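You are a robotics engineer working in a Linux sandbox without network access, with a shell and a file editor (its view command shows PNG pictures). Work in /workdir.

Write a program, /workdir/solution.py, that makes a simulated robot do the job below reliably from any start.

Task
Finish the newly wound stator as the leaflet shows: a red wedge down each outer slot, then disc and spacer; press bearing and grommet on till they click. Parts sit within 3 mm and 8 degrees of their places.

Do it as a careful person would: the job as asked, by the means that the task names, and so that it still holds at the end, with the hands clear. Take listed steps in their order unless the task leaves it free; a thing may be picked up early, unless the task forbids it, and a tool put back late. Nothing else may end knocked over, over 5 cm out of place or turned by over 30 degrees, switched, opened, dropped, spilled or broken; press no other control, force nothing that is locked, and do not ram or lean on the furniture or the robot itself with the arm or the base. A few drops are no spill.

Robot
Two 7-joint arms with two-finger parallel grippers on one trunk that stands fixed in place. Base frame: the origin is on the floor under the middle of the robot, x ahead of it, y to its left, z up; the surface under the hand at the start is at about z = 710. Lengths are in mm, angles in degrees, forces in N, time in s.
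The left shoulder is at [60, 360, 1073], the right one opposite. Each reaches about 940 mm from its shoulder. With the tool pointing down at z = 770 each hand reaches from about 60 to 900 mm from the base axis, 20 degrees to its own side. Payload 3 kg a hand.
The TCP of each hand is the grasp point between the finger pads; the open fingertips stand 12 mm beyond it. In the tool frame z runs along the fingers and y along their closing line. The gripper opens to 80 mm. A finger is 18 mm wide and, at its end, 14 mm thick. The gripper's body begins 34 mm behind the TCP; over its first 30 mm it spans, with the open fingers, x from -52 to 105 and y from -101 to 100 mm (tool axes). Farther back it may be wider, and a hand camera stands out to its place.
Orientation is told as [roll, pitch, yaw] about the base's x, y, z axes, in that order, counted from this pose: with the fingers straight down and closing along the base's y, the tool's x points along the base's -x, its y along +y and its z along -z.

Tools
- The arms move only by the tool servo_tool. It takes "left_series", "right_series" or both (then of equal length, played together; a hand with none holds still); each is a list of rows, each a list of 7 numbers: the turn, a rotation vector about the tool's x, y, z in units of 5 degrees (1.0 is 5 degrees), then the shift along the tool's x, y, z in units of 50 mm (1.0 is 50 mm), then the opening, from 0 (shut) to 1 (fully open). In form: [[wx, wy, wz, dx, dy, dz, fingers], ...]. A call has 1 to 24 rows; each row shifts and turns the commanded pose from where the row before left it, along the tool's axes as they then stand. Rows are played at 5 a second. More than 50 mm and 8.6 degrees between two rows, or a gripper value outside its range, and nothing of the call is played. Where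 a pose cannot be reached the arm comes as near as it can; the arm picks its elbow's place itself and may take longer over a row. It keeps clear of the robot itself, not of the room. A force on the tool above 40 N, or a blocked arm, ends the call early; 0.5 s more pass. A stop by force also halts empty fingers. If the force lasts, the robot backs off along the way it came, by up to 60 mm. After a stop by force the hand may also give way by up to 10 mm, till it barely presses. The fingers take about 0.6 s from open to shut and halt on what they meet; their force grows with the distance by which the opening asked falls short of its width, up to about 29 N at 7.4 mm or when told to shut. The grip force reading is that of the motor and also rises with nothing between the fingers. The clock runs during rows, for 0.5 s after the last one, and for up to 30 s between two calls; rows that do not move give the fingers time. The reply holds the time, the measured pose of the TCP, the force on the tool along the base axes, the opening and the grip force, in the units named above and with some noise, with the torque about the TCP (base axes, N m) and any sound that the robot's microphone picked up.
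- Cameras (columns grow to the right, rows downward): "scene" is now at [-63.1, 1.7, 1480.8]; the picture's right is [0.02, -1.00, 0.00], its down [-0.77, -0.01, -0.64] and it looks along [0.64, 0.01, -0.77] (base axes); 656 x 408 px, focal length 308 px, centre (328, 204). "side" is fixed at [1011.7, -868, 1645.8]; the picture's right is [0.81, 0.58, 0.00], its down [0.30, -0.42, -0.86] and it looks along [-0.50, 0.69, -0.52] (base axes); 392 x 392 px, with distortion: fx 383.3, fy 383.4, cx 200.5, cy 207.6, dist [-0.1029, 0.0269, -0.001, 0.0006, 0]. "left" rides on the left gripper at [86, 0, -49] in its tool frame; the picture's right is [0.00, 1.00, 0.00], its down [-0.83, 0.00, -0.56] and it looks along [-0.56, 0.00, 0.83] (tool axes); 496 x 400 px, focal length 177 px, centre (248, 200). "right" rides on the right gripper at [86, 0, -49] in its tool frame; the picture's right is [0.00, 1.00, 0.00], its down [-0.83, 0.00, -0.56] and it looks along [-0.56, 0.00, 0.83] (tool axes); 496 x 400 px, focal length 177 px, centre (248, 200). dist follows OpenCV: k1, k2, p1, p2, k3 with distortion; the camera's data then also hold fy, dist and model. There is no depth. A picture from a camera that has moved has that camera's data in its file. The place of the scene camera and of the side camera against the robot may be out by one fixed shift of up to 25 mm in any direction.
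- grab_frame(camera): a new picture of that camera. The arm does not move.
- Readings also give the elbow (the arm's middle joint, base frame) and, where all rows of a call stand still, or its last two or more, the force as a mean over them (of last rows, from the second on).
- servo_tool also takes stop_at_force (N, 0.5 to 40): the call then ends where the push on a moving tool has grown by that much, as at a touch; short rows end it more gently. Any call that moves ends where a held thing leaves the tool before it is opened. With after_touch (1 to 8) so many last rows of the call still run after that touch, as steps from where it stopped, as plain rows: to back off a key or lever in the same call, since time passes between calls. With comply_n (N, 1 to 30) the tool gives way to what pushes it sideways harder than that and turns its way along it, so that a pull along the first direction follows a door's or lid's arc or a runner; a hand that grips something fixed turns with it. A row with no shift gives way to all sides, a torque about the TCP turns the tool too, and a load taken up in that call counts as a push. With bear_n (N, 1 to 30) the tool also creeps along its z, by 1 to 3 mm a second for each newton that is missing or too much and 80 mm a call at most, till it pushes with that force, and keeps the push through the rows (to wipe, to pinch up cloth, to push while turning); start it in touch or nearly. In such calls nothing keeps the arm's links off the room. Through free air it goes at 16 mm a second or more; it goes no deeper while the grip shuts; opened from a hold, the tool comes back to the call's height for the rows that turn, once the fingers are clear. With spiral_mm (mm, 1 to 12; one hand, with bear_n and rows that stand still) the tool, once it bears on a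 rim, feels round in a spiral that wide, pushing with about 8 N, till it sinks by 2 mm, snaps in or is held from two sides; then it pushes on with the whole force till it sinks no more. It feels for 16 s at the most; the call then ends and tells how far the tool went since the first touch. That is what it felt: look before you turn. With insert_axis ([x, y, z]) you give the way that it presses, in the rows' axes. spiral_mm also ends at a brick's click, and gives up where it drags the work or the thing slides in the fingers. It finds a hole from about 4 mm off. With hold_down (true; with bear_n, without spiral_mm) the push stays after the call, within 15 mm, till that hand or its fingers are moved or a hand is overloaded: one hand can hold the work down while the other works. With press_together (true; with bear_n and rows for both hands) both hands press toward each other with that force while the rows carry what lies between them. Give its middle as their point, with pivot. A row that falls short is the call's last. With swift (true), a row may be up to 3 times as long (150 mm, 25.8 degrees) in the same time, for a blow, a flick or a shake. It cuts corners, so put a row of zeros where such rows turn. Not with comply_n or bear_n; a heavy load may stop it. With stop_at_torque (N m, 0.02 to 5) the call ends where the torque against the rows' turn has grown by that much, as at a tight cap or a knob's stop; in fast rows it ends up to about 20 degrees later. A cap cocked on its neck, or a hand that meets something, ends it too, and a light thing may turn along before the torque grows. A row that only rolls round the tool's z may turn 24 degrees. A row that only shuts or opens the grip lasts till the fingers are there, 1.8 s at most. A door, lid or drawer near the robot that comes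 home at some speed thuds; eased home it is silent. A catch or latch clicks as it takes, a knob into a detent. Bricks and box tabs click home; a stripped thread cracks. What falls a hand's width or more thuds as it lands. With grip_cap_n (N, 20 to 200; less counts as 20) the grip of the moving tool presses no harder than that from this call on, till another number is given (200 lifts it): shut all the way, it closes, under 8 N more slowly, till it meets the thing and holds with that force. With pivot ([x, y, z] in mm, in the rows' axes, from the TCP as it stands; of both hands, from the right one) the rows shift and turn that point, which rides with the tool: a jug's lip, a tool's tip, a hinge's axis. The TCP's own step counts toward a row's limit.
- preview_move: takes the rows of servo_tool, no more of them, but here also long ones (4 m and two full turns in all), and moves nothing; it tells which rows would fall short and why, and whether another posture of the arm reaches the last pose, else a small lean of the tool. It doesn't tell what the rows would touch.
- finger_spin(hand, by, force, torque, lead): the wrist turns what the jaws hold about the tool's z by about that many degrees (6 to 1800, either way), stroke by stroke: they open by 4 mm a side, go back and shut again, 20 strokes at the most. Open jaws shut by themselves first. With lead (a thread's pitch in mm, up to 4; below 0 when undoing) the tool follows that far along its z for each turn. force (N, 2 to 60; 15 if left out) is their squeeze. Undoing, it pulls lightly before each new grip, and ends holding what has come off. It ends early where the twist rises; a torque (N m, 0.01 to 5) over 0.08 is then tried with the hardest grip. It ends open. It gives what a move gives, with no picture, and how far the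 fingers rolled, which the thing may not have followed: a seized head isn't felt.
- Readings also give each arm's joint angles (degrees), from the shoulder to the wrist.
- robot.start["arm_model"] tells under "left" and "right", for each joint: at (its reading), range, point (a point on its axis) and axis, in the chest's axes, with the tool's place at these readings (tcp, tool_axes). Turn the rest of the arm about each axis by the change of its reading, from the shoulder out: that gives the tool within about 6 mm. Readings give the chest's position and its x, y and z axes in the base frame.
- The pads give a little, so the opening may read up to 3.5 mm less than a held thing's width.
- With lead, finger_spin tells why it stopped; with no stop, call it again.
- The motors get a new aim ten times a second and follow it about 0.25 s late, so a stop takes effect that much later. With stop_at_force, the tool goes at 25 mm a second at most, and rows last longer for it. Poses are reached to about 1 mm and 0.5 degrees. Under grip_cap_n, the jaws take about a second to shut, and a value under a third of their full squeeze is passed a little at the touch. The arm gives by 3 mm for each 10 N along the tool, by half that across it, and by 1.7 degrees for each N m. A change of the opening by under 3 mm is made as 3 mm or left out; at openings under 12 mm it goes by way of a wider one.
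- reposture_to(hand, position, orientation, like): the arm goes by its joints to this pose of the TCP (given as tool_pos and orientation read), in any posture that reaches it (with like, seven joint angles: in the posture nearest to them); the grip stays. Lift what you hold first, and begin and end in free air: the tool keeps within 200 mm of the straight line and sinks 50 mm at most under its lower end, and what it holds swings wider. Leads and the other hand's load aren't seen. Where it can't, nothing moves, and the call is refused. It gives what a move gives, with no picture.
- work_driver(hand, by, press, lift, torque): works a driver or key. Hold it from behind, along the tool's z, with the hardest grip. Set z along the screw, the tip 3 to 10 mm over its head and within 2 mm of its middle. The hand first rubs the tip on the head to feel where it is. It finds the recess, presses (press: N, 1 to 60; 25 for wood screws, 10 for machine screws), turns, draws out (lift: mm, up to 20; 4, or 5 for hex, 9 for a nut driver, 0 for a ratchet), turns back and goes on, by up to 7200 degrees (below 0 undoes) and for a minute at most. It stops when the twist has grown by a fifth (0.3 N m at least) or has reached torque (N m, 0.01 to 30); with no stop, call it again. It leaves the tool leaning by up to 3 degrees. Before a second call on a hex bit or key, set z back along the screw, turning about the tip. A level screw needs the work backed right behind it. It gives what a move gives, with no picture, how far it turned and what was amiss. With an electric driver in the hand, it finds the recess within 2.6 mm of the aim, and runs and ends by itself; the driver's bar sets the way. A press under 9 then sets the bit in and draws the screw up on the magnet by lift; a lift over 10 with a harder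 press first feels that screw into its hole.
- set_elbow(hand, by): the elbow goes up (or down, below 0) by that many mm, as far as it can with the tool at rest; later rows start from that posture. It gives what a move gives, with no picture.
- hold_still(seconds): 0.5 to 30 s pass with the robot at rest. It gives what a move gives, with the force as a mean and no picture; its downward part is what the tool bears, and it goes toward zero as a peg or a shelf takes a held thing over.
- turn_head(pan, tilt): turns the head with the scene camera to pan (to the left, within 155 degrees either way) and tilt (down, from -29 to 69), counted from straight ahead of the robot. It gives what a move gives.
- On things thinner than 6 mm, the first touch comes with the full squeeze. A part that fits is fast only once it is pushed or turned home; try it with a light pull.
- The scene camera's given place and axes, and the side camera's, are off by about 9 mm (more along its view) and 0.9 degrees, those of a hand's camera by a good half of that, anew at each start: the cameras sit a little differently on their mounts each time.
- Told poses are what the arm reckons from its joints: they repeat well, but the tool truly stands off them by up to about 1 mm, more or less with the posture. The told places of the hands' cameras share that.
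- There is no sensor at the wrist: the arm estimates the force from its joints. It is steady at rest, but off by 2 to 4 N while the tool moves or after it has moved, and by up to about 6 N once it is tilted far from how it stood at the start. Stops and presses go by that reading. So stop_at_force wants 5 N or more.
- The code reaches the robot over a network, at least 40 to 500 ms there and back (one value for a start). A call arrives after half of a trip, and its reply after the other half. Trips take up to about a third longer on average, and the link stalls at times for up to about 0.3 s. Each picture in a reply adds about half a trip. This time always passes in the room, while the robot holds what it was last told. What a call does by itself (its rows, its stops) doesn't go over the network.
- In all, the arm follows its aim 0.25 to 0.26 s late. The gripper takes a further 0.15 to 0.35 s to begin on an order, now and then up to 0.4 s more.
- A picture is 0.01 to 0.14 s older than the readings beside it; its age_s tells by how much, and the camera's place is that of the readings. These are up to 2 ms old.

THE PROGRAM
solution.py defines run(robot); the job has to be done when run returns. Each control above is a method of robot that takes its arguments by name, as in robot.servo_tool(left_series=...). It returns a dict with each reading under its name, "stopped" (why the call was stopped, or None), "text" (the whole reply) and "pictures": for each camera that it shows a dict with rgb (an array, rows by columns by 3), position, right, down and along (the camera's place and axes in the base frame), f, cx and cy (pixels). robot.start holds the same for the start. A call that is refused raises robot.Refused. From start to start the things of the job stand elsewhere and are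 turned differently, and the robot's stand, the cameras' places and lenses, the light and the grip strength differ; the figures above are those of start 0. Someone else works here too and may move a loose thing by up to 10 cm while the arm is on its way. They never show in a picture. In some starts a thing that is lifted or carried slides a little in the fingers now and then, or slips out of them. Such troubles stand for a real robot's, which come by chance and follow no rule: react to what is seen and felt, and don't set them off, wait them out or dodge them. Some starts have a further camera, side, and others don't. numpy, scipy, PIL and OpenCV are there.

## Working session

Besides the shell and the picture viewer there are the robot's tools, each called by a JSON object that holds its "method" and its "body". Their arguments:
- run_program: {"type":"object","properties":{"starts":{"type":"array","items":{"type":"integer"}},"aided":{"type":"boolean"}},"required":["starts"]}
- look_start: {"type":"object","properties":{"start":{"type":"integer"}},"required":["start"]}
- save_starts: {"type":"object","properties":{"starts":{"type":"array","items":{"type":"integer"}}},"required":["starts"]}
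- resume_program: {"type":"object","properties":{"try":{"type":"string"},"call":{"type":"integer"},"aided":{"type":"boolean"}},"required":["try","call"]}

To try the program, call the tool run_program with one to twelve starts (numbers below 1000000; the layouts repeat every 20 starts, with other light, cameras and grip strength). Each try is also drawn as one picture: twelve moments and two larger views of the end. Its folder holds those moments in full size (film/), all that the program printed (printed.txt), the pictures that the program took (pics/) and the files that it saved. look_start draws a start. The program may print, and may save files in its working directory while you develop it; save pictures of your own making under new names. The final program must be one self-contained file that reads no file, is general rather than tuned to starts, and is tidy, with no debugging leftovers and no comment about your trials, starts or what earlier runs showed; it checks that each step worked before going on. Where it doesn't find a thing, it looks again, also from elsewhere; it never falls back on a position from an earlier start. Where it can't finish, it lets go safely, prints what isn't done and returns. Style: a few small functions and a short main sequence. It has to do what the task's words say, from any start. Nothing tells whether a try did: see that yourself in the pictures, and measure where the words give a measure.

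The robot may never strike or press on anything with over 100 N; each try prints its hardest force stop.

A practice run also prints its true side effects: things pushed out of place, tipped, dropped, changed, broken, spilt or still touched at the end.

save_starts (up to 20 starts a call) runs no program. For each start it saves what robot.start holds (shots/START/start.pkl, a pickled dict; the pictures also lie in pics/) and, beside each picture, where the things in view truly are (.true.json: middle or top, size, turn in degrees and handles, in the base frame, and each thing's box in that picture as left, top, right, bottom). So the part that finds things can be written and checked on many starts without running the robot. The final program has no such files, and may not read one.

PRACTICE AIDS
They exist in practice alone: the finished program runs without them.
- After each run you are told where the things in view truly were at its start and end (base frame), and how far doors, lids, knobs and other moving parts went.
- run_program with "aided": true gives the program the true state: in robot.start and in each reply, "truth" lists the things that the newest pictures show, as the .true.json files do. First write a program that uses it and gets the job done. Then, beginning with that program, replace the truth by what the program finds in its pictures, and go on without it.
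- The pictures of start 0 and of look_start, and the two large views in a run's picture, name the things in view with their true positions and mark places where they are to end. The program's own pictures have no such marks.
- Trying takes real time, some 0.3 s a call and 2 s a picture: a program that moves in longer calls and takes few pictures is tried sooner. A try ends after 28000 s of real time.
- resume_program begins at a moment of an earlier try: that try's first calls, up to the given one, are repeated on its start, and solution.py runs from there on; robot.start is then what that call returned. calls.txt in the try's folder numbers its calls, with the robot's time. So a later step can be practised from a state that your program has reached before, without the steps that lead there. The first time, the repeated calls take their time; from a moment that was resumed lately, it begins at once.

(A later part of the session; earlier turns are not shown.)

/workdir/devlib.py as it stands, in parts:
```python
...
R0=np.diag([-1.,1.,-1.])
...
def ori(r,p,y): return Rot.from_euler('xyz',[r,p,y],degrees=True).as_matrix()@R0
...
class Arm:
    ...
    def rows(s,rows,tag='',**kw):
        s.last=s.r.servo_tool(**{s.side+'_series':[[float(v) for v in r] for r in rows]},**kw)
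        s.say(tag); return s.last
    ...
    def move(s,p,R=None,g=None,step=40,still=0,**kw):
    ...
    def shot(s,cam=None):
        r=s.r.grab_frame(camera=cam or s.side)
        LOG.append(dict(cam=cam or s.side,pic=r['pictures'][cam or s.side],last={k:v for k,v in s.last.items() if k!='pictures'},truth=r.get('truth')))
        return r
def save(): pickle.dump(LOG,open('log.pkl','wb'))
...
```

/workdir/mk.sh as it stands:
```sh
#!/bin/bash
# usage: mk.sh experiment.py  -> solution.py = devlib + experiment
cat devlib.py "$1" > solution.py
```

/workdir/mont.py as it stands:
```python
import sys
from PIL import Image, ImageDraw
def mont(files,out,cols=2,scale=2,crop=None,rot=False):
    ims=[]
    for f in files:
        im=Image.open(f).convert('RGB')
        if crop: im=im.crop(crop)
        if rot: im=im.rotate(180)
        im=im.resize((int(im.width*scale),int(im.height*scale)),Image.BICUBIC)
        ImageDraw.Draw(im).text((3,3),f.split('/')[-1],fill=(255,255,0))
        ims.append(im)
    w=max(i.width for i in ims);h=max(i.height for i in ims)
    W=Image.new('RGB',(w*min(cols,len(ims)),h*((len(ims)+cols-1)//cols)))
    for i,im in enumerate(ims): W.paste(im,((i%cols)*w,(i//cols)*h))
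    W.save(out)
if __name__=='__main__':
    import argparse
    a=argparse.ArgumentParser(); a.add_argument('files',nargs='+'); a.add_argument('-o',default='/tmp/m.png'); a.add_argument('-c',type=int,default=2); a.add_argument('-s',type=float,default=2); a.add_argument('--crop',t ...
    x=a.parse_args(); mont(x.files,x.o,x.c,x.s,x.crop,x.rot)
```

View /tmp/m.png

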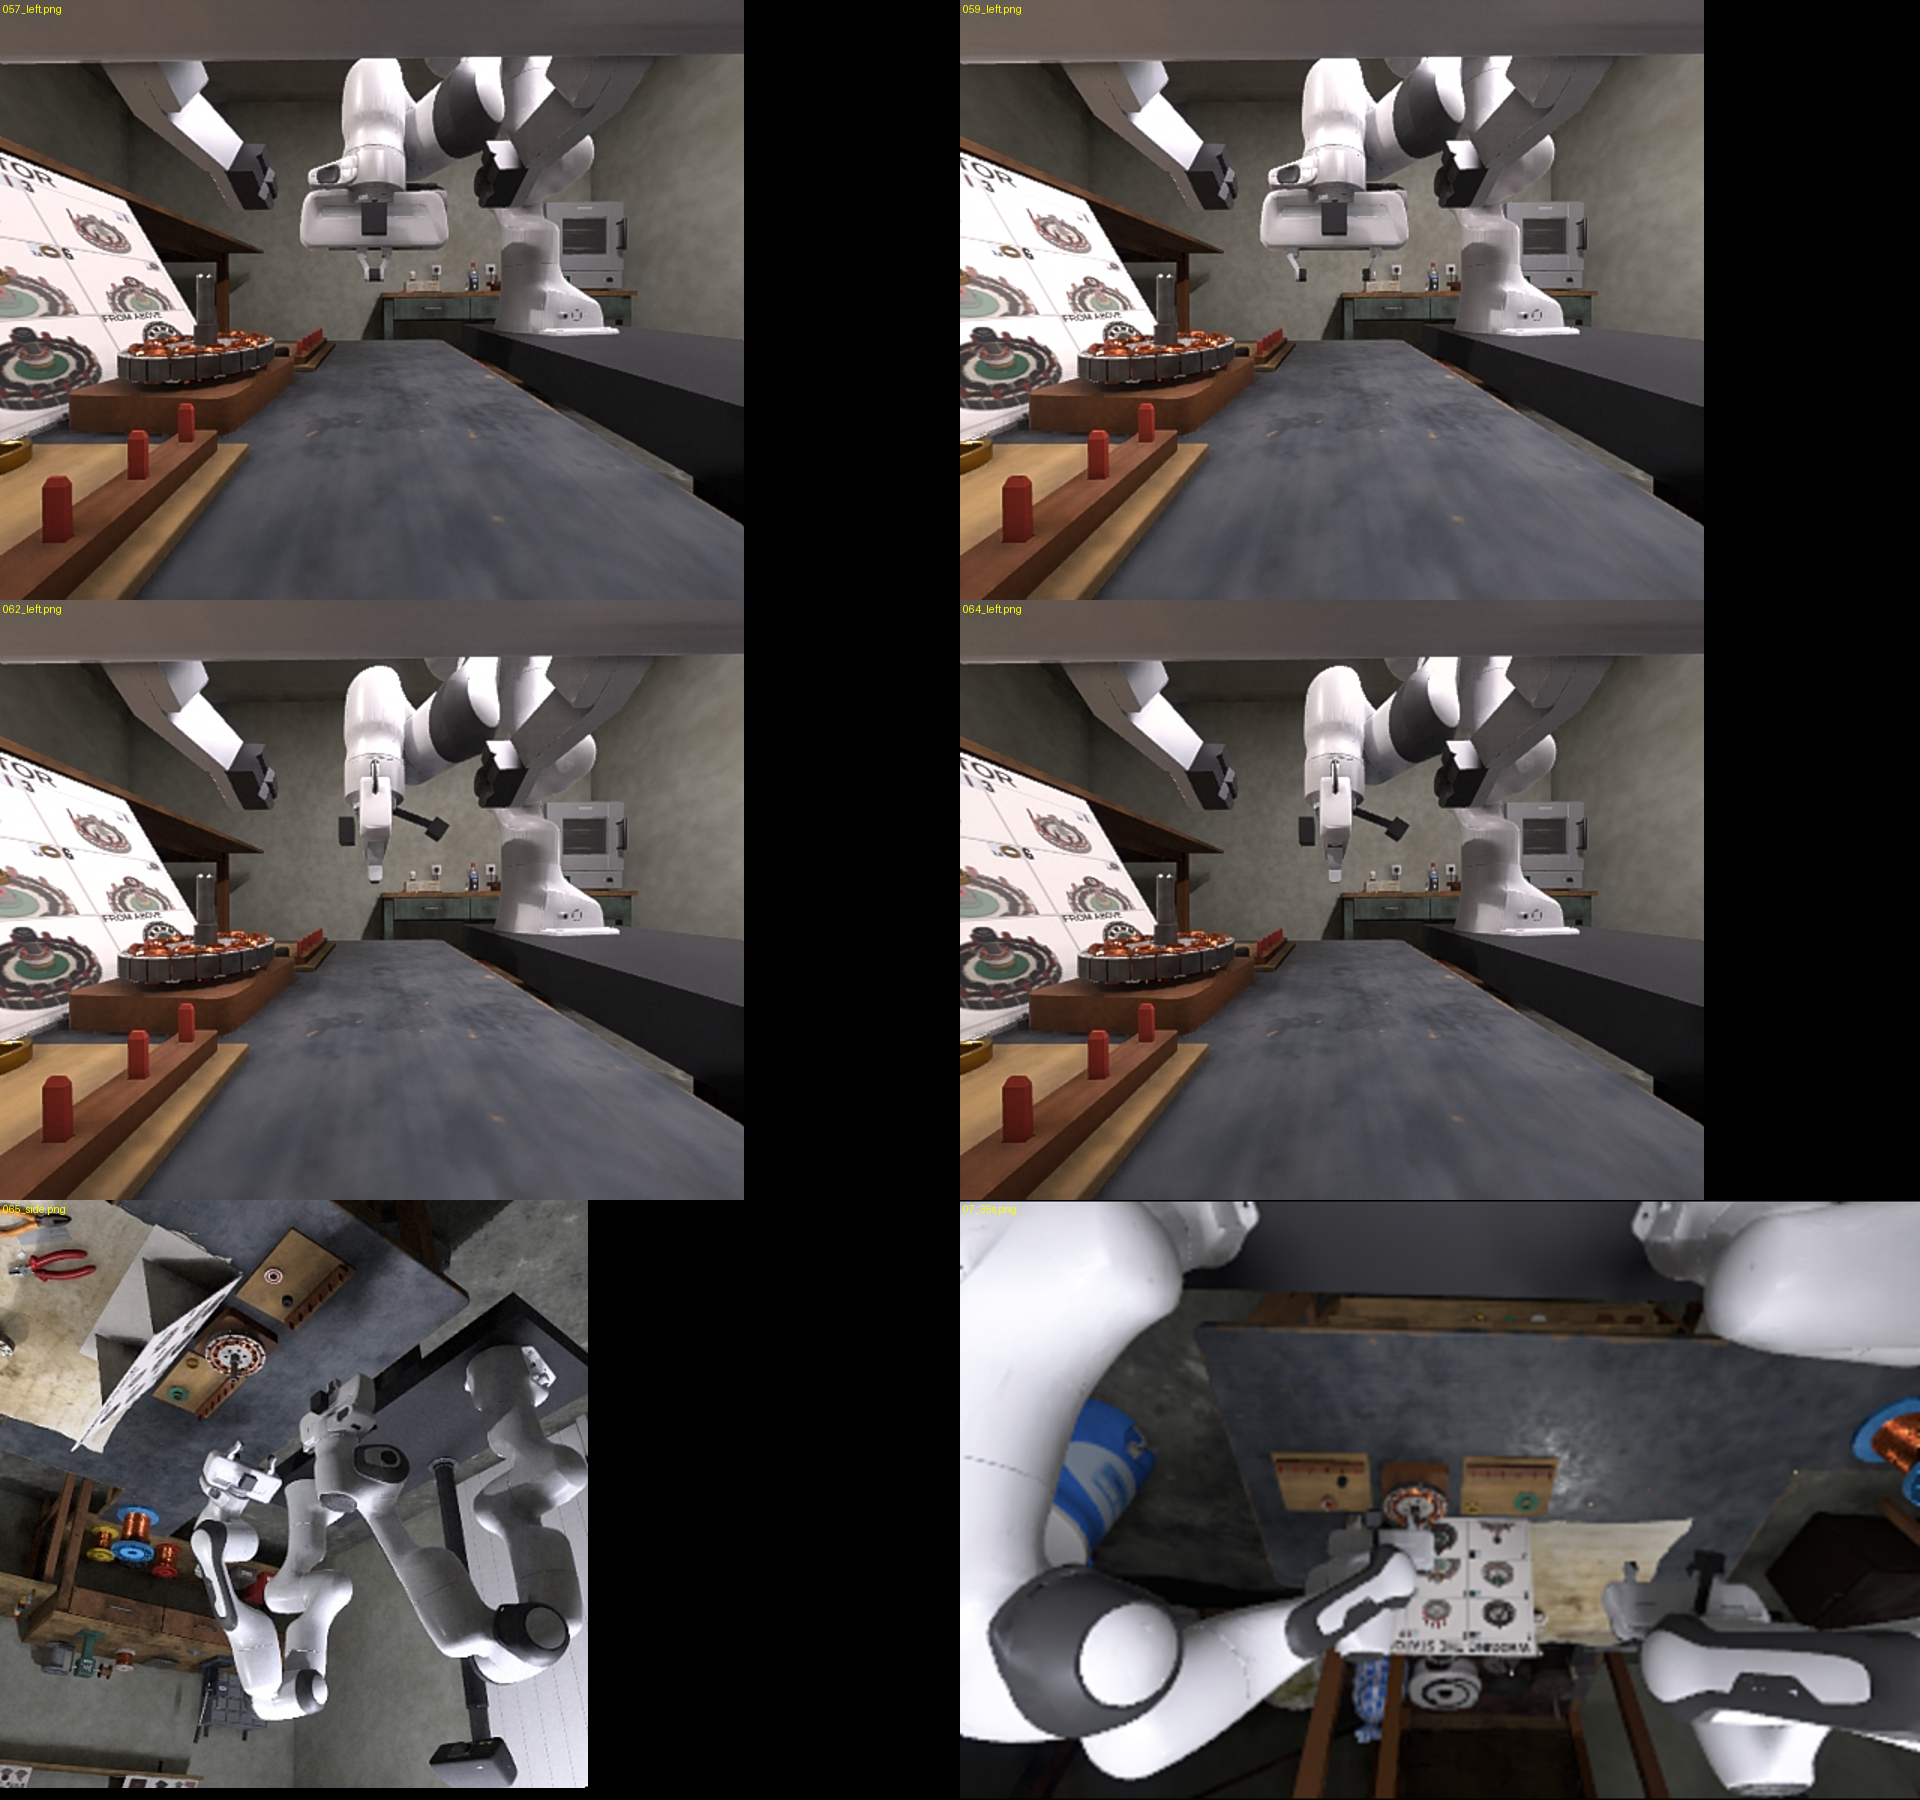

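```bash
cd /workdir; P=runs/004_start0/pics; python3 mont.py $P/019_right.png $P/028_right.png $P/030_right.png $P/034_right.png $P/037_right.png $P/039_right.png --crop 98 0 398 240 --rot -s 3 -c 2
```

```text
(no output)
```

View /tmp/m.png

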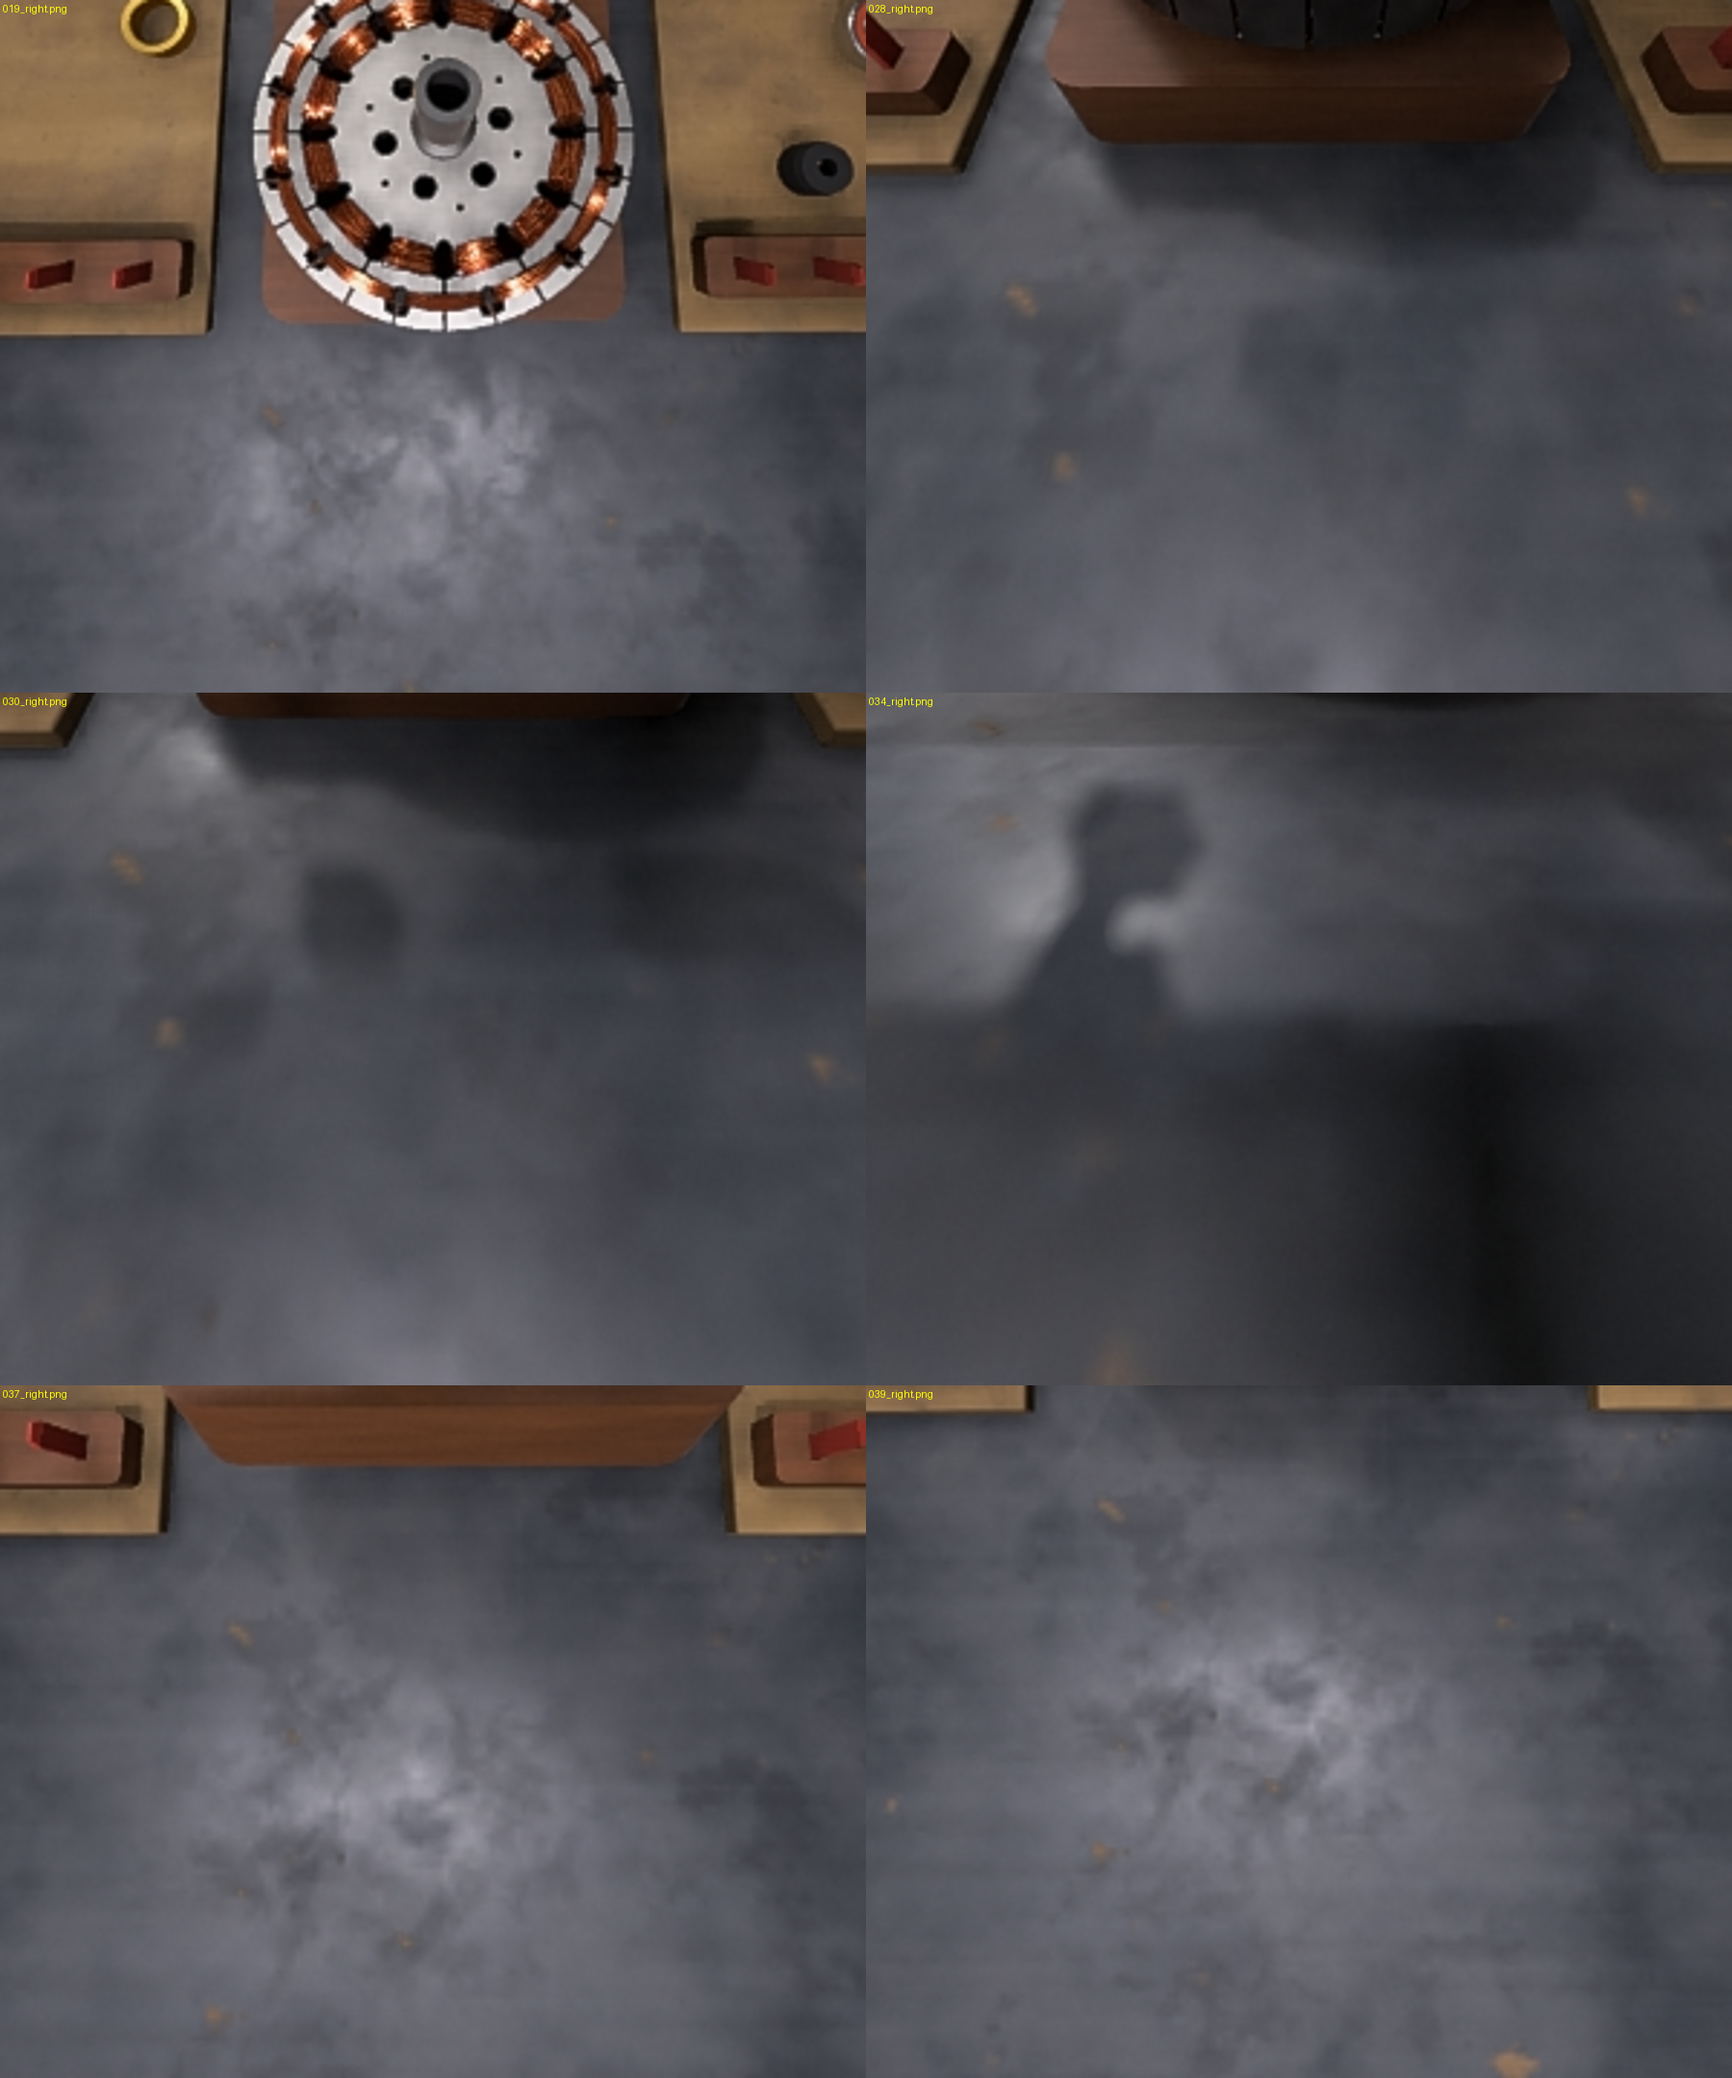

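```bash
cd /workdir; cat > exp/e3.py <<'E'
def run(robot):
    L=Arm(robot,'left'); A=Arm(robot,'right')
    A.move([500,-220,900],ori(0,0,0),g=0)
    A.move([565,-190,860],ori(0,0,-90),g=0)
    for p in ([565,-184,775],[580,-184,760],[550,-170,765],[565,-190,752]):
        A.move(p,ori(0,0,-90),still=2); A.shot()
    A.move([565,-190,800],ori(0,0,-90))
    # servo behaviour
    A.move([500,-190,850],ori(0,0,0))
    for ax in range(3):
        for sg in (1,-1):
            for i in range(6):
                r=[0]*7; r[3+ax]=sg*0.3/50
                A.rows([r],'ax%d %+.1f'%(ax,sg*.3))
        for i in range(3): A.rows([[0]*7],'zero')
    for i in range(3):
        A.rows([[0,0,0,0,.5,0,0]],'y+25'); A.rows([[0]*7],'zero'); A.rows([[0]*7]*5,'zero5')
        A.rows([[0,0,0,0,-.5,0,0]]+[[0]*7]*5,'y-25+5'); A.rows([[0]*7],'zero')
    for i in range(2):
        A.rows([[0,0,0,0,0,.04,0]]*10,'z+20 slow'); A.rows([[0]*7],'zero')
        A.rows([[0,0,0,0,0,-.04,0]]*10,'z-20 slow'); A.rows([[0]*7],'zero')
    save()
E
./mk.sh exp/e3.py
```

```text
(no output)
```

{"method": "run_program", "body": {"starts": [0]}}

```text
start 0: the program ran to its end; ended at 79 s after 80 calls; force stops 0; side effects: none; picture: runs/005_start0/film.png
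truly, at the start (base frame, mm): long red wedge middle [513.0, 230.0, 735.0], turned -90.0 degrees; long red wedge middle [513.0, -170.0, 735.0], turned -90.0 degrees; long red wedge middle [513.0, 198.0, 735.0], turned -90.0 degrees; long red wedge middle [513.0, -202.0, 735.0], turned -90.0 degrees; long red wedge middle [513.0, 166.0, 735.0], turned -90.0 degrees; long red wedge middle [513.0, 134.0, 735.0], turned -90.0 degrees; long red wedge middle [513.0, 102.0, 735.0], turned -90.0 degrees; long red wedge middle [513.0, 70.0, 735.0], turned -90.0 degrees; green insulating disc middle [597.0, 195.0, 731.0], turned -90.0 degrees; brass spacer middle [620.0, 77.0, 723.0], turned 47.0 degrees; orange sealed bearing middle [614.0, -247.0, 723.0], turned -34.0 degrees; black grommet middle [553.0, -209.0, 725.0], turned 100.0 degrees; wedge and disc board middle [565.0, 150.0, 720.0], turned -90.0 degrees; wedge and bearing board middle [565.0, -250.0, 720.0], turned -90.0 degrees; newly wound stator middle [565.0, -50.0, 781.0], turned -90.0 degrees; stator leaflet middle [756.0, 2.0, 844.0], turned -90.0 degrees
truly, at the end (base frame, mm): long red wedge middle [513.0, -170.0, 735.0], turned -90.0 degrees; long red wedge middle [513.0, -202.0, 735.0], turned -90.0 degrees; long red wedge middle [513.0, -234.0, 735.0], turned -90.0 degrees; long red wedge middle [513.0, -266.0, 735.0], turned -90.0 degrees; long red wedge middle [513.0, 102.0, 735.0], turned -90.0 degrees; long red wedge middle [513.0, -298.0, 735.0], turned -90.0 degrees; long red wedge middle [513.0, 70.0, 735.0], turned -90.0 degrees; long red wedge middle [513.0, -330.0, 735.0], turned -90.0 degrees; green insulating disc middle [597.0, 195.0, 731.0], turned -90.0 degrees; brass spacer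 middle [620.0, 77.0, 723.0], turned 47.0 degrees; orange sealed bearing middle [614.0, -247.0, 723.0], turned -34.0 degrees; black grommet middle [553.0, -209.0, 725.0], turned 100.0 degrees; wedge and bearing board middle [565.0, -250.0, 720.0], turned -90.0 degrees; newly wound stator middle [565.0, -50.0, 781.0], turned -90.0 degrees; wedging block middle [565.0, -50.0, 730.0], turned -90.0 degrees; wedge and disc board middle [565.0, 150.0, 720.0], turned -90.0 degrees
 499.8 -189.7  849.6] [-0.1, 0.2, -0.2] F [-0.9, 0.8, -0.2] w 0.0 22.4 t 45.6
r ax2 -0.3 -> [ 499.8 -189.8  850.4] [-0.1, 0.2, -0.2] F [-1.1, 0.7, -0.4] w 0.0 22.8 t 46.4
r zero -> [ 499.7 -189.8  850.4] [-0.1, 0.2, -0.2] F [-1.0, 0.7, -0.2] w 0.0 22.9 t 47.2
r zero -> [ 499.7 -189.8  850.4] [-0.1, 0.2, -0.2] F [-0.9, 0.7, -0.3] w 0.0 23.3 t 47.9
r zero -> [ 499.7 -189.8  850.4] [-0.1, 0.2, -0.2] F [-1.0, 0.6, -0.4] w 0.0 22.5 t 48.7
r y+25 -> [ 500.3 -164.3  850.4] [-0.2, 0.3, -0.2] F [-1.2, 0.3, -0.7] w 0.0 22.7 t 49.5
r zero -> [ 500.2 -164.4  850.4] [-0.1, 0.2, -0.2] F [-1.1, 0.4, -0.7] w 0.0 22.5 t 50.2
r zero5 -> [ 500.2 -164.3  850.5] [-0.1, 0.2, -0.2] F [-1.2, 0.4, -0.9] w 0.0 22.9 t 51.8
r y-25+5 -> [ 500.7 -189.3  850.6] [-0.1, 0.2, -0.2] F [-0.9, 1.3, -0.7] w 0.0 22.6 t 53.6
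r zero -> [ 500.7 -189.3  850.6] [-0.1, 0.2, -0.2] F [-0.7, 1.1, -0.8] w 0.0 22.0 t 54.3
r y+25 -> [ 500.1 -164.7  850.2] [-0.2, 0.3, -0.2] F [0.2, -0.4, -0.9] w 0.0 22.1 t 55.1
r zero -> [ 500.1 -164.7  850.4] [-0.1, 0.2, -0.2] F [-0.1, -0.3, -1.1] w 0.0 22.5 t 56.1
r zero5 -> [ 500.1 -164.6  850.4] [-0.1, 0.2, -0.2] F [-0.2, -0.5, -1.0] w 0.0 22.1 t 57.6
r y-25+5 -> [ 500.1 -189.9  850.3] [-0.1, 0.2, -0.2] F [-0.3, 1.4, -0.7] w 0.0 23.1 t 59.4
r zero -> [ 500.1 -189.9  850.3] [-0.1, 0.2, -0.2] F [-0.3, 1.1, -0.8] w 0.0 22.8 t 60.2
r y+25 -> [ 499.7 -164.3  850.3] [-0.2, 0.3, -0.2] F [0.0, 0.7, -1.5] w 0.0 22.1 t 60.9
r zero -> [ 499.8 -164.3  850.3] [-0.1, 0.2, -0.2] F [0.3, 0.7, -1.6] w 0.0 22.4 t 61.7
r zero5 -> [ 499.8 -164.3  850.3] [-0.1, 0.2, -0.2] F [0.5, 0.7, -1.4] w 0.0 22.4 t 63.3
r y-25+5 -> [ 499.9 -189.9  850.3] [-0.1, 0.2, -0.2] F [0.0, 1.4, -0.8] w 0.0 22.5 t 65.0
r zero -> [ 499.9 -189.9  850.3] [-0.1, 0.2, -0.2] F [0.0, 1.2, -0.8] w 0.0 22.4 t 65.8
r z+20 slow -> [ 500.4 -189.4  830.7] [-0.1, 0.2, -0.2] F [-0.2, 1.1, -0.1] w 0.0 22.3 t 68.3
r zero -> [ 500.3 -189.4  830.7] [-0.1, 0.2, -0.2] F [-0.3, 0.9, -0.3] w 0.0 22.6 t 69.1
r z-20 slow -> [ 500.3 -189.3  850.1] [-0.1, 0.2, -0.2] F [0.3, 0.7, 0.0] w 0.0 22.9 t 71.7
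r zero -> [ 500.2 -189.2  850. ] [-0.1, 0.2, -0.2] F [0.2, 0.9, 0.0] w 0.0 23.0 t 72.4
r z+20 slow -> [ 500.1 -189.5  830. ] [-0.1, 0.2, -0.2] F [0.1, 0.5, 0.4] w 0.0 22.3 t 75.0
r zero -> [ 500.  -189.6  830.1] [-0.1, 0.2, -0.2] F [0.1, 0.4, 0.6] w 0.0 22.1 t 75.8
r z-20 slow -> [ 500.  -189.3  850.1] [-0.1, 0.2, -0.2] F [0.3, 0.4, 0.0] w 0.0 22.7 t 78.3
r zero -> [ 499.9 -189.2  850. ] [-0.1, 0.2, -0.2] F [0.1, 0.4, -0.1] w 0.0 22.2 t 79.1
```

```bash
cd /workdir; R=$(ls -d runs/* | tail -1); cut -c1-100 $R/printed.txt; python3 mont.py $(ls $R/pics/*_right.png | tail -n +2) --crop 98 0 398 240 --rot -s 3 -c 2
```

```text
r [ 500. -220.  900.] -> [ 500.1 -219.9  900. ] [-0.1, -0.2, -0.1] F [1.0, 0.7, 0.7] w 0.0 22.5 t 1.
r [ 565. -190.  860.] -> [ 564.9 -189.8  859.7] [-0.4, 0.2, -90.2] F [-0.2, 1.1, 0.1] w 0.0 21.9 t 4
r [ 565. -184.  775.] -> [ 565.2 -184.   775.4] [0.1, 0.0, -89.6] F [0.4, 0.8, 0.1] w 0.0 22.4 t 6.3
r [ 580. -184.  760.] -> [ 580.1 -184.5  760.4] [0.2, 0.0, -90.1] F [0.3, 0.4, 0.4] w 0.0 22.3 t 7.6
r [ 550. -170.  765.] -> [ 550.5 -169.6  765.4] [0.2, 0.0, -90.1] F [0.2, 0.1, -1.2] w 0.0 22.2 t 8.
r [ 565. -190.  752.] -> [ 564.5 -190.4  751.6] [-0.3, 0.0, -90.1] F [-0.9, 0.3, 0.0] w 0.0 22.2 t 1
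r [ 565. -190.  800.] -> [ 565.3 -190.1  799.8] [0.1, -0.1, -89.6] F [-0.1, 0.3, -1.6] w 0.0 22.7 t 
r [ 500. -190.  850.] -> [ 500.5 -189.8  850.2] [-0.1, 0.2, 0.1] F [0.3, 1.0, -0.4] w 0.0 22.4 t 14.
r ax0 +0.3 -> [ 499.7 -189.8  850.4] [-0.1, 0.2, -0.2] F [0.2, 1.0, -0.5] w 0.0 22.6 t 14.9
r ax0 +0.3 -> [ 499.8 -189.7  850.5] [-0.1, 0.2, -0.2] F [0.2, 0.8, -0.4] w 0.0 22.5 t 15.7
r ax0 +0.3 -> [ 499.7 -189.8  850.5] [-0.1, 0.2, -0.2] F [0.1, 0.9, -0.7] w 0.0 21.7 t 16.5
r ax0 +0.3 -> [ 498.6 -189.9  850.2] [-0.1, 0.3, -0.2] F [-0.2, 0.7, -0.4] w 0.0 23.1 t 17.2
r ax0 +0.3 -> [ 498.7 -189.7  850.4] [-0.1, 0.2, -0.2] F [0.3, 1.0, -0.2] w 0.0 22.3 t 18.0
r ax0 +0.3 -> [ 498.6 -189.7  850.4] [-0.1, 0.2, -0.2] F [0.1, 1.0, -0.1] w 0.0 22.7 t 18.8
r ax0 -0.3 -> [ 498.6 -189.7  850.4] [-0.1, 0.2, -0.2] F [0.1, 0.9, -0.3] w 0.0 22.8 t 19.5
r ax0 -0.3 -> [ 498.6 -189.7  850.4] [-0.1, 0.2, -0.2] F [0.1, 0.7, -0.6] w 0.0 22.7 t 20.3
r ax0 -0.3 -> [ 499.7 -189.8  850.4] [-0.1, 0.2, -0.2] F [0.0, 0.9, -0.1] w 0.0 22.4 t 21.1
r ax0 -0.3 -> [ 499.5 -189.8  850.3] [-0.1, 0.2, -0.2] F [-0.1, 0.7, -0.3] w 0.0 22.7 t 21.8
r ax0 -0.3 -> [ 499.6 -189.8  850.3] [-0.1, 0.2, -0.2] F [-0.1, 0.7, -0.3] w 0.0 22.3 t 22.6
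r ax0 -0.3 -> [ 499.6 -189.8  850.3] [-0.1, 0.2, -0.2] F [-0.1, 0.9, -0.4] w 0.0 22.5 t 23.4
r zero -> [ 499.5 -189.8  850.3] [-0.1, 0.2, -0.2] F [0.0, 0.7, -0.2] w 0.0 22.7 t 24.1
r zero -> [ 499.5 -189.8  850.3] [-0.1, 0.2, -0.2] F [0.0, 0.8, -0.2] w 0.0 23.4 t 24.9
r zero -> [ 499.5 -189.8  850.3] [-0.1, 0.2, -0.2] F [0.1, 0.7, -0.2] w 0.0 22.7 t 25.6
r ax1 +0.3 -> [ 499.5 -189.8  850.3] [-0.1, 0.2, -0.2] F [-0.1, 0.6, -0.3] w 0.0 22.7 t 26.4
r ax1 +0.3 -> [ 500.8 -188.6  850.5] [-0.1, 0.2, -0.2] F [-0.3, 0.6, -0.2] w 0.0 23.0 t 27.2
r ax1 +0.3 -> [ 500.7 -188.8  850.4] [-0.1, 0.2, -0.2] F [-0.4, 0.6, -0.2] w 0.0 21.8 t 28.0
r ax1 +0.3 -> [ 500.7 -188.7  850.4] [-0.1, 0.2, -0.2] F [-0.4, 0.4, -0.1] w 0.0 22.2 t 28.7
r ax1 +0.3 -> [ 500.7 -187.8  850.7] [-0.1, 0.2, -0.2] F [-0.4, 0.5, 0.0] w 0.0 22.6 t 29.5
r ax1 +0.3 -> [ 500.6 -187.9  850.6] [-0.1, 0.2, -0.2] F [-0.3, 0.9, -0.2] w 0.0 22.5 t 30.2
r ax1 -0.3 -> [ 500.6 -187.8  850.7] [-0.1, 0.2, -0.2] F [-0.3, 0.5, -0.4] w 0.0 22.9 t 31.0
r ax1 -0.3 -> [ 500.6 -187.9  850.6] [-0.1, 0.2, -0.2] F [-0.4, 0.8, -0.3] w 0.0 22.1 t 31.8
r ax1 -0.3 -> [ 500.7 -188.8  850.5] [-0.1, 0.2, -0.2] F [-0.6, 0.8, -0.5] w 0.0 22.5 t 32.6
r ax1 -0.3 -> [ 500.7 -188.7  850.6] [-0.1, 0.2, -0.2] F [-0.8, 0.6, -0.4] w 0.0 22.2 t 33.3
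r ax1 -0.3 -> [ 500.7 -188.7  850.6] [-0.1, 0.2, -0.2] F [-0.5, 0.6, -0.5] w 0.0 22.7 t 34.1
r ax1 -0.3 -> [ 500.9 -189.7  850.3] [-0.1, 0.2, -0.2] F [-0.6, 0.9, -0.4] w 0.0 22.8 t 34.9
r zero -> [ 500.9 -189.6  850.4] [-0.1, 0.2, -0.2] F [-0.6, 0.9, -0.3] w 0.0 22.4 t 35.6
r zero -> [ 500.9 -189.6  850.4] [-0.1, 0.2, -0.2] F [-0.7, 0.7, -0.2] w 0.0 22.5 t 36.4
r zero -> [ 500.9 -189.6  850.4] [-0.1, 0.2, -0.2] F [-0.7, 0.8, -0.4] w 0.0 22.9 t 37.2
r ax2 +0.3 -> [ 500.9 -189.6  850.4] [-0.1, 0.2, -0.2] F [-0.7, 0.7, -0.3] w 0.0 22.5 t 38.0
r ax2 +0.3 -> [ 500.6 -189.7  849.6] [-0.1, 0.2, -0.2] F [-0.6, 0.6, 0.2] w 0.0 22.2 t 38.7
r ax2 +0.3 -> [ 500.6 -189.6  849.7] [-0.1, 0.2, -0.2] F [-0.4, 0.7, 0.1] w 0.0 22.8 t 39.5
r ax2 +0.3 -> [ 500.6 -189.6  849.7] [-0.1, 0.2, -0.2] F [-0.5, 0.6, 0.0] w 0.0 22.6 t 40.2
r ax2 +0.3 -> [ 500.6 -189.6  849.7] [-0.1, 0.2, -0.2] F [-0.5, 0.8, 0.2] w 0.0 22.7 t 41.0
r ax2 +0.3 -> [ 499.4 -189.7  848.4] [-0.1, 0.2, -0.2] F [-0.8, 0.7, 0.2] w 0.0 22.8 t 41.8
r ax2 -0.3 -> [ 499.5 -189.7  848.5] [-0.1, 0.2, -0.2] F [-0.7, 0.7, 0.2] w 0.0 22.4 t 42.5
r ax2 -0.3 -> [ 499.8 -189.7  849.7] [-0.1, 0.2, -0.2] F [-0.8, 0.8, -0.1] w 0.0 22.8 t 43.3
r ax2 -0.3 -> [ 499.8 -189.7  849.6] [-0.1, 0.2, -0.2] F [-0.8, 0.7, 0.1] w 0.0 22.4 t 44.1
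r ax2 -0.3 -> [ 499.8 -189.7  849.6] [-0.1, 0.2, -0.2] F [-0.7, 0.8, -0.1] w 0.0 23.0 t 44.9
r ax2 -0.3 -> [ 499.8 -189.7  849.6] [-0.1, 0.2, -0.2] F [-0.9, 0.8, -0.2] w 0.0 22.4 t 45.6
r ax2 -0.3 -> [ 499.8 -189.8  850.4] [-0.1, 0.2, -0.2] F [-1.1, 0.7, -0.4] w 0.0 22.8 t 46.4
r zero -> [ 499.7 -189.8  850.4] [-0.1, 0.2, -0.2] F [-1.0, 0.7, -0.2] w 0.0 22.9 t 47.2
r zero -> [ 499.7 -189.8  850.4] [-0.1, 0.2, -0.2] F [-0.9, 0.7, -0.3] w 0.0 23.3 t 47.9
r zero -> [ 499.7 -189.8  850.4] [-0.1, 0.2, -0.2] F [-1.0, 0.6, -0.4] w 0.0 22.5 t 48.7
r y+25 -> [ 500.3 -164.3  850.4] [-0.2, 0.3, -0.2] F [-1.2, 0.3, -0.7] w 0.0 22.7 t 49.5
r zero -> [ 500.2 -164.4  850.4] [-0.1, 0.2, -0.2] F [-1.1, 0.4, -0.7] w 0.0 22.5 t 50.2
r zero5 -> [ 500.2 -164.3  850.5] [-0.1, 0.2, -0.2] F [-1.2, 0.4, -0.9] w 0.0 22.9 t 51.8
r y-25+5 -> [ 500.7 -189.3  850.6] [-0.1, 0.2, -0.2] F [-0.9, 1.3, -0.7] w 0.0 22.6 t 53.6
r zero -> [ 500.7 -189.3  850.6] [-0.1, 0.2, -0.2] F [-0.7, 1.1, -0.8] w 0.0 22.0 t 54.3
r y+25 -> [ 500.1 -164.7  850.2] [-0.2, 0.3, -0.2] F [0.2, -0.4, -0.9] w 0.0 22.1 t 55.1
r zero -> [ 500.1 -164.7  850.4] [-0.1, 0.2, -0.2] F [-0.1, -0.3, -1.1] w 0.0 22.5 t 56.1
r zero5 -> [ 500.1 -164.6  850.4] [-0.1, 0.2, -0.2] F [-0.2, -0.5, -1.0] w 0.0 22.1 t 57.6
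r y-25+5 -> [ 500.1 -189.9  850.3] [-0.1, 0.2, -0.2] F [-0.3, 1.4, -0.7] w 0.0 23.1 t 59.4
r zero -> [ 500.1 -189.9  850.3] [-0.1, 0.2, -0.2] F [-0.3, 1.1, -0.8] w 0.0 22.8 t 60.2
r y+25 -> [ 499.7 -164.3  850.3] [-0.2, 0.3, -0.2] F [0.0, 0.7, -1.5] w 0.0 22.1 t 60.9
r zero -> [ 499.8 -164.3  850.3] [-0.1, 0.2, -0.2] F [0.3, 0.7, -1.6] w 0.0 22.4 t 61.7
r zero5 -> [ 499.8 -164.3  850.3] [-0.1, 0.2, -0.2] F [0.5, 0.7, -1.4] w 0.0 22.4 t 63.3
r y-25+5 -> [ 499.9 -189.9  850.3] [-0.1, 0.2, -0.2] F [0.0, 1.4, -0.8] w 0.0 22.5 t 65.0
r zero -> [ 499.9 -189.9  850.3] [-0.1, 0.2, -0.2] F [0.0, 1.2, -0.8] w 0.0 22.4 t 65.8
r z+20 slow -> [ 500.4 -189.4  830.7] [-0.1, 0.2, -0.2] F [-0.2, 1.1, -0.1] w 0.0 22.3 t 68.3
r zero -> [ 500.3 -189.4  830.7] [-0.1, 0.2, -0.2] F [-0.3, 0.9, -0.3] w 0.0 22.6 t 69.1
r z-20 slow -> [ 500.3 -189.3  850.1] [-0.1, 0.2, -0.2] F [0.3, 0.7, 0.0] w 0.0 22.9 t 71.7
r zero -> [ 500.2 -189.2  850. ] [-0.1, 0.2, -0.2] F [0.2, 0.9, 0.0] w 0.0 23.0 t 72.4
r z+20 slow -> [ 500.1 -189.5  830. ] [-0.1, 0.2, -0.2] F [0.1, 0.5, 0.4] w 0.0 22.3 t 75.0
r zero -> [ 500.  -189.6  830.1] [-0.1, 0.2, -0.2] F [0.1, 0.4, 0.6] w 0.0 22.1 t 75.8
r z-20 slow -> [ 500.  -189.3  850.1] [-0.1, 0.2, -0.2] F [0.3, 0.4, 0.0] w 0.0 22.7 t 78.3
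r zero -> [ 499.9 -189.2  850. ] [-0.1, 0.2, -0.2] F [0.1, 0.4, -0.1] w 0.0 22.2 t 79.1
```

View /tmp/m.png

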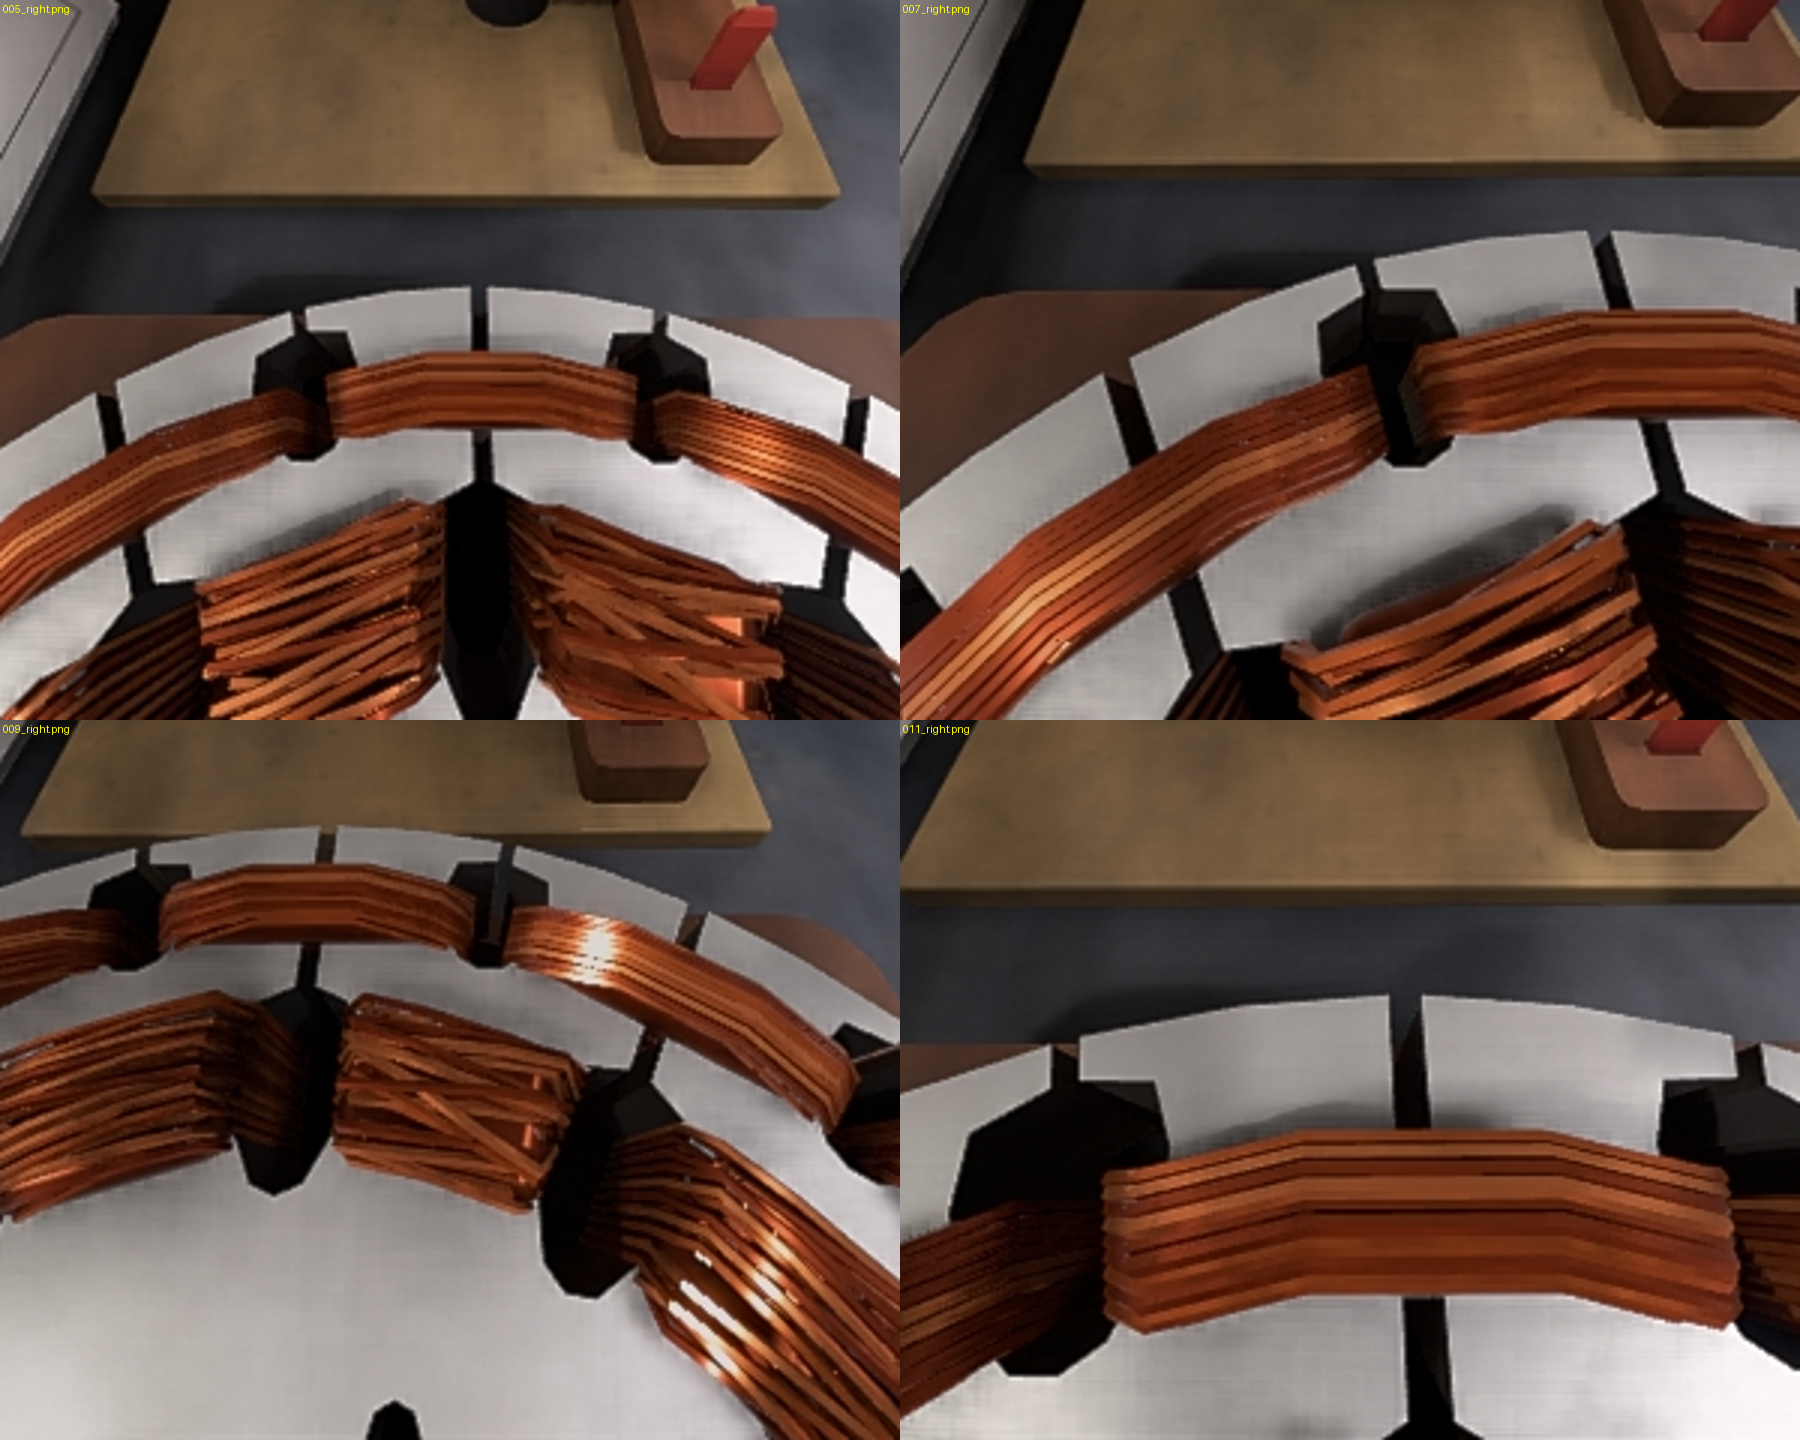

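```bash
cd /workdir; cat > exp/e4.py <<'E'
def run(robot):
    A=Arm(robot,'right'); A.quiet=True
    rng=np.random.default_rng(0)
    D=[]
    cmd=A.p.copy()
    def go(d,n=1,tag='',still=0,**kw):
        nonlocal cmd
        d=np.array(d,float); cmd=cmd+d
        A.rows([[0,0,0,*(R0.T@d/50/n),0]]*n+[[0]*7]*still,**kw)
        D.append((tag,cmd.copy(),A.p,A.last['right_orientation'],A.last['right_joint angles'],A.F,A.last['time_s']))
    go([0,100,-200],6,'init')
    for ax in (0,1,2):
        for sg in (1,-1):
            for i in range(25):
                d=np.zeros(3); d[ax]=.12*sg; go(d,1,'s%d'%ax)
    for i in range(30): go(rng.normal(0,.7,3),1,'r.7')
    for i in range(30): go(rng.normal(0,5,3),1,'r5')
    for i in range(30): go([0,0,-2 if i<15 else 2],1,'z2')
    for i in range(20): go([0,0,-8 if i%2 else 8],4,'z8')
    for i in range(10): go([0,0,-8 if i%2 else 8],4,'z8f',stop_at_force=8)
    for i in range(10): go([0,0,-8 if i%2 else 8],4,'z8c',comply_n=5)
    pickle.dump(D,open('D.pkl','wb'))
E
./mk.sh exp/e4.py
```

```text
(no output)
```

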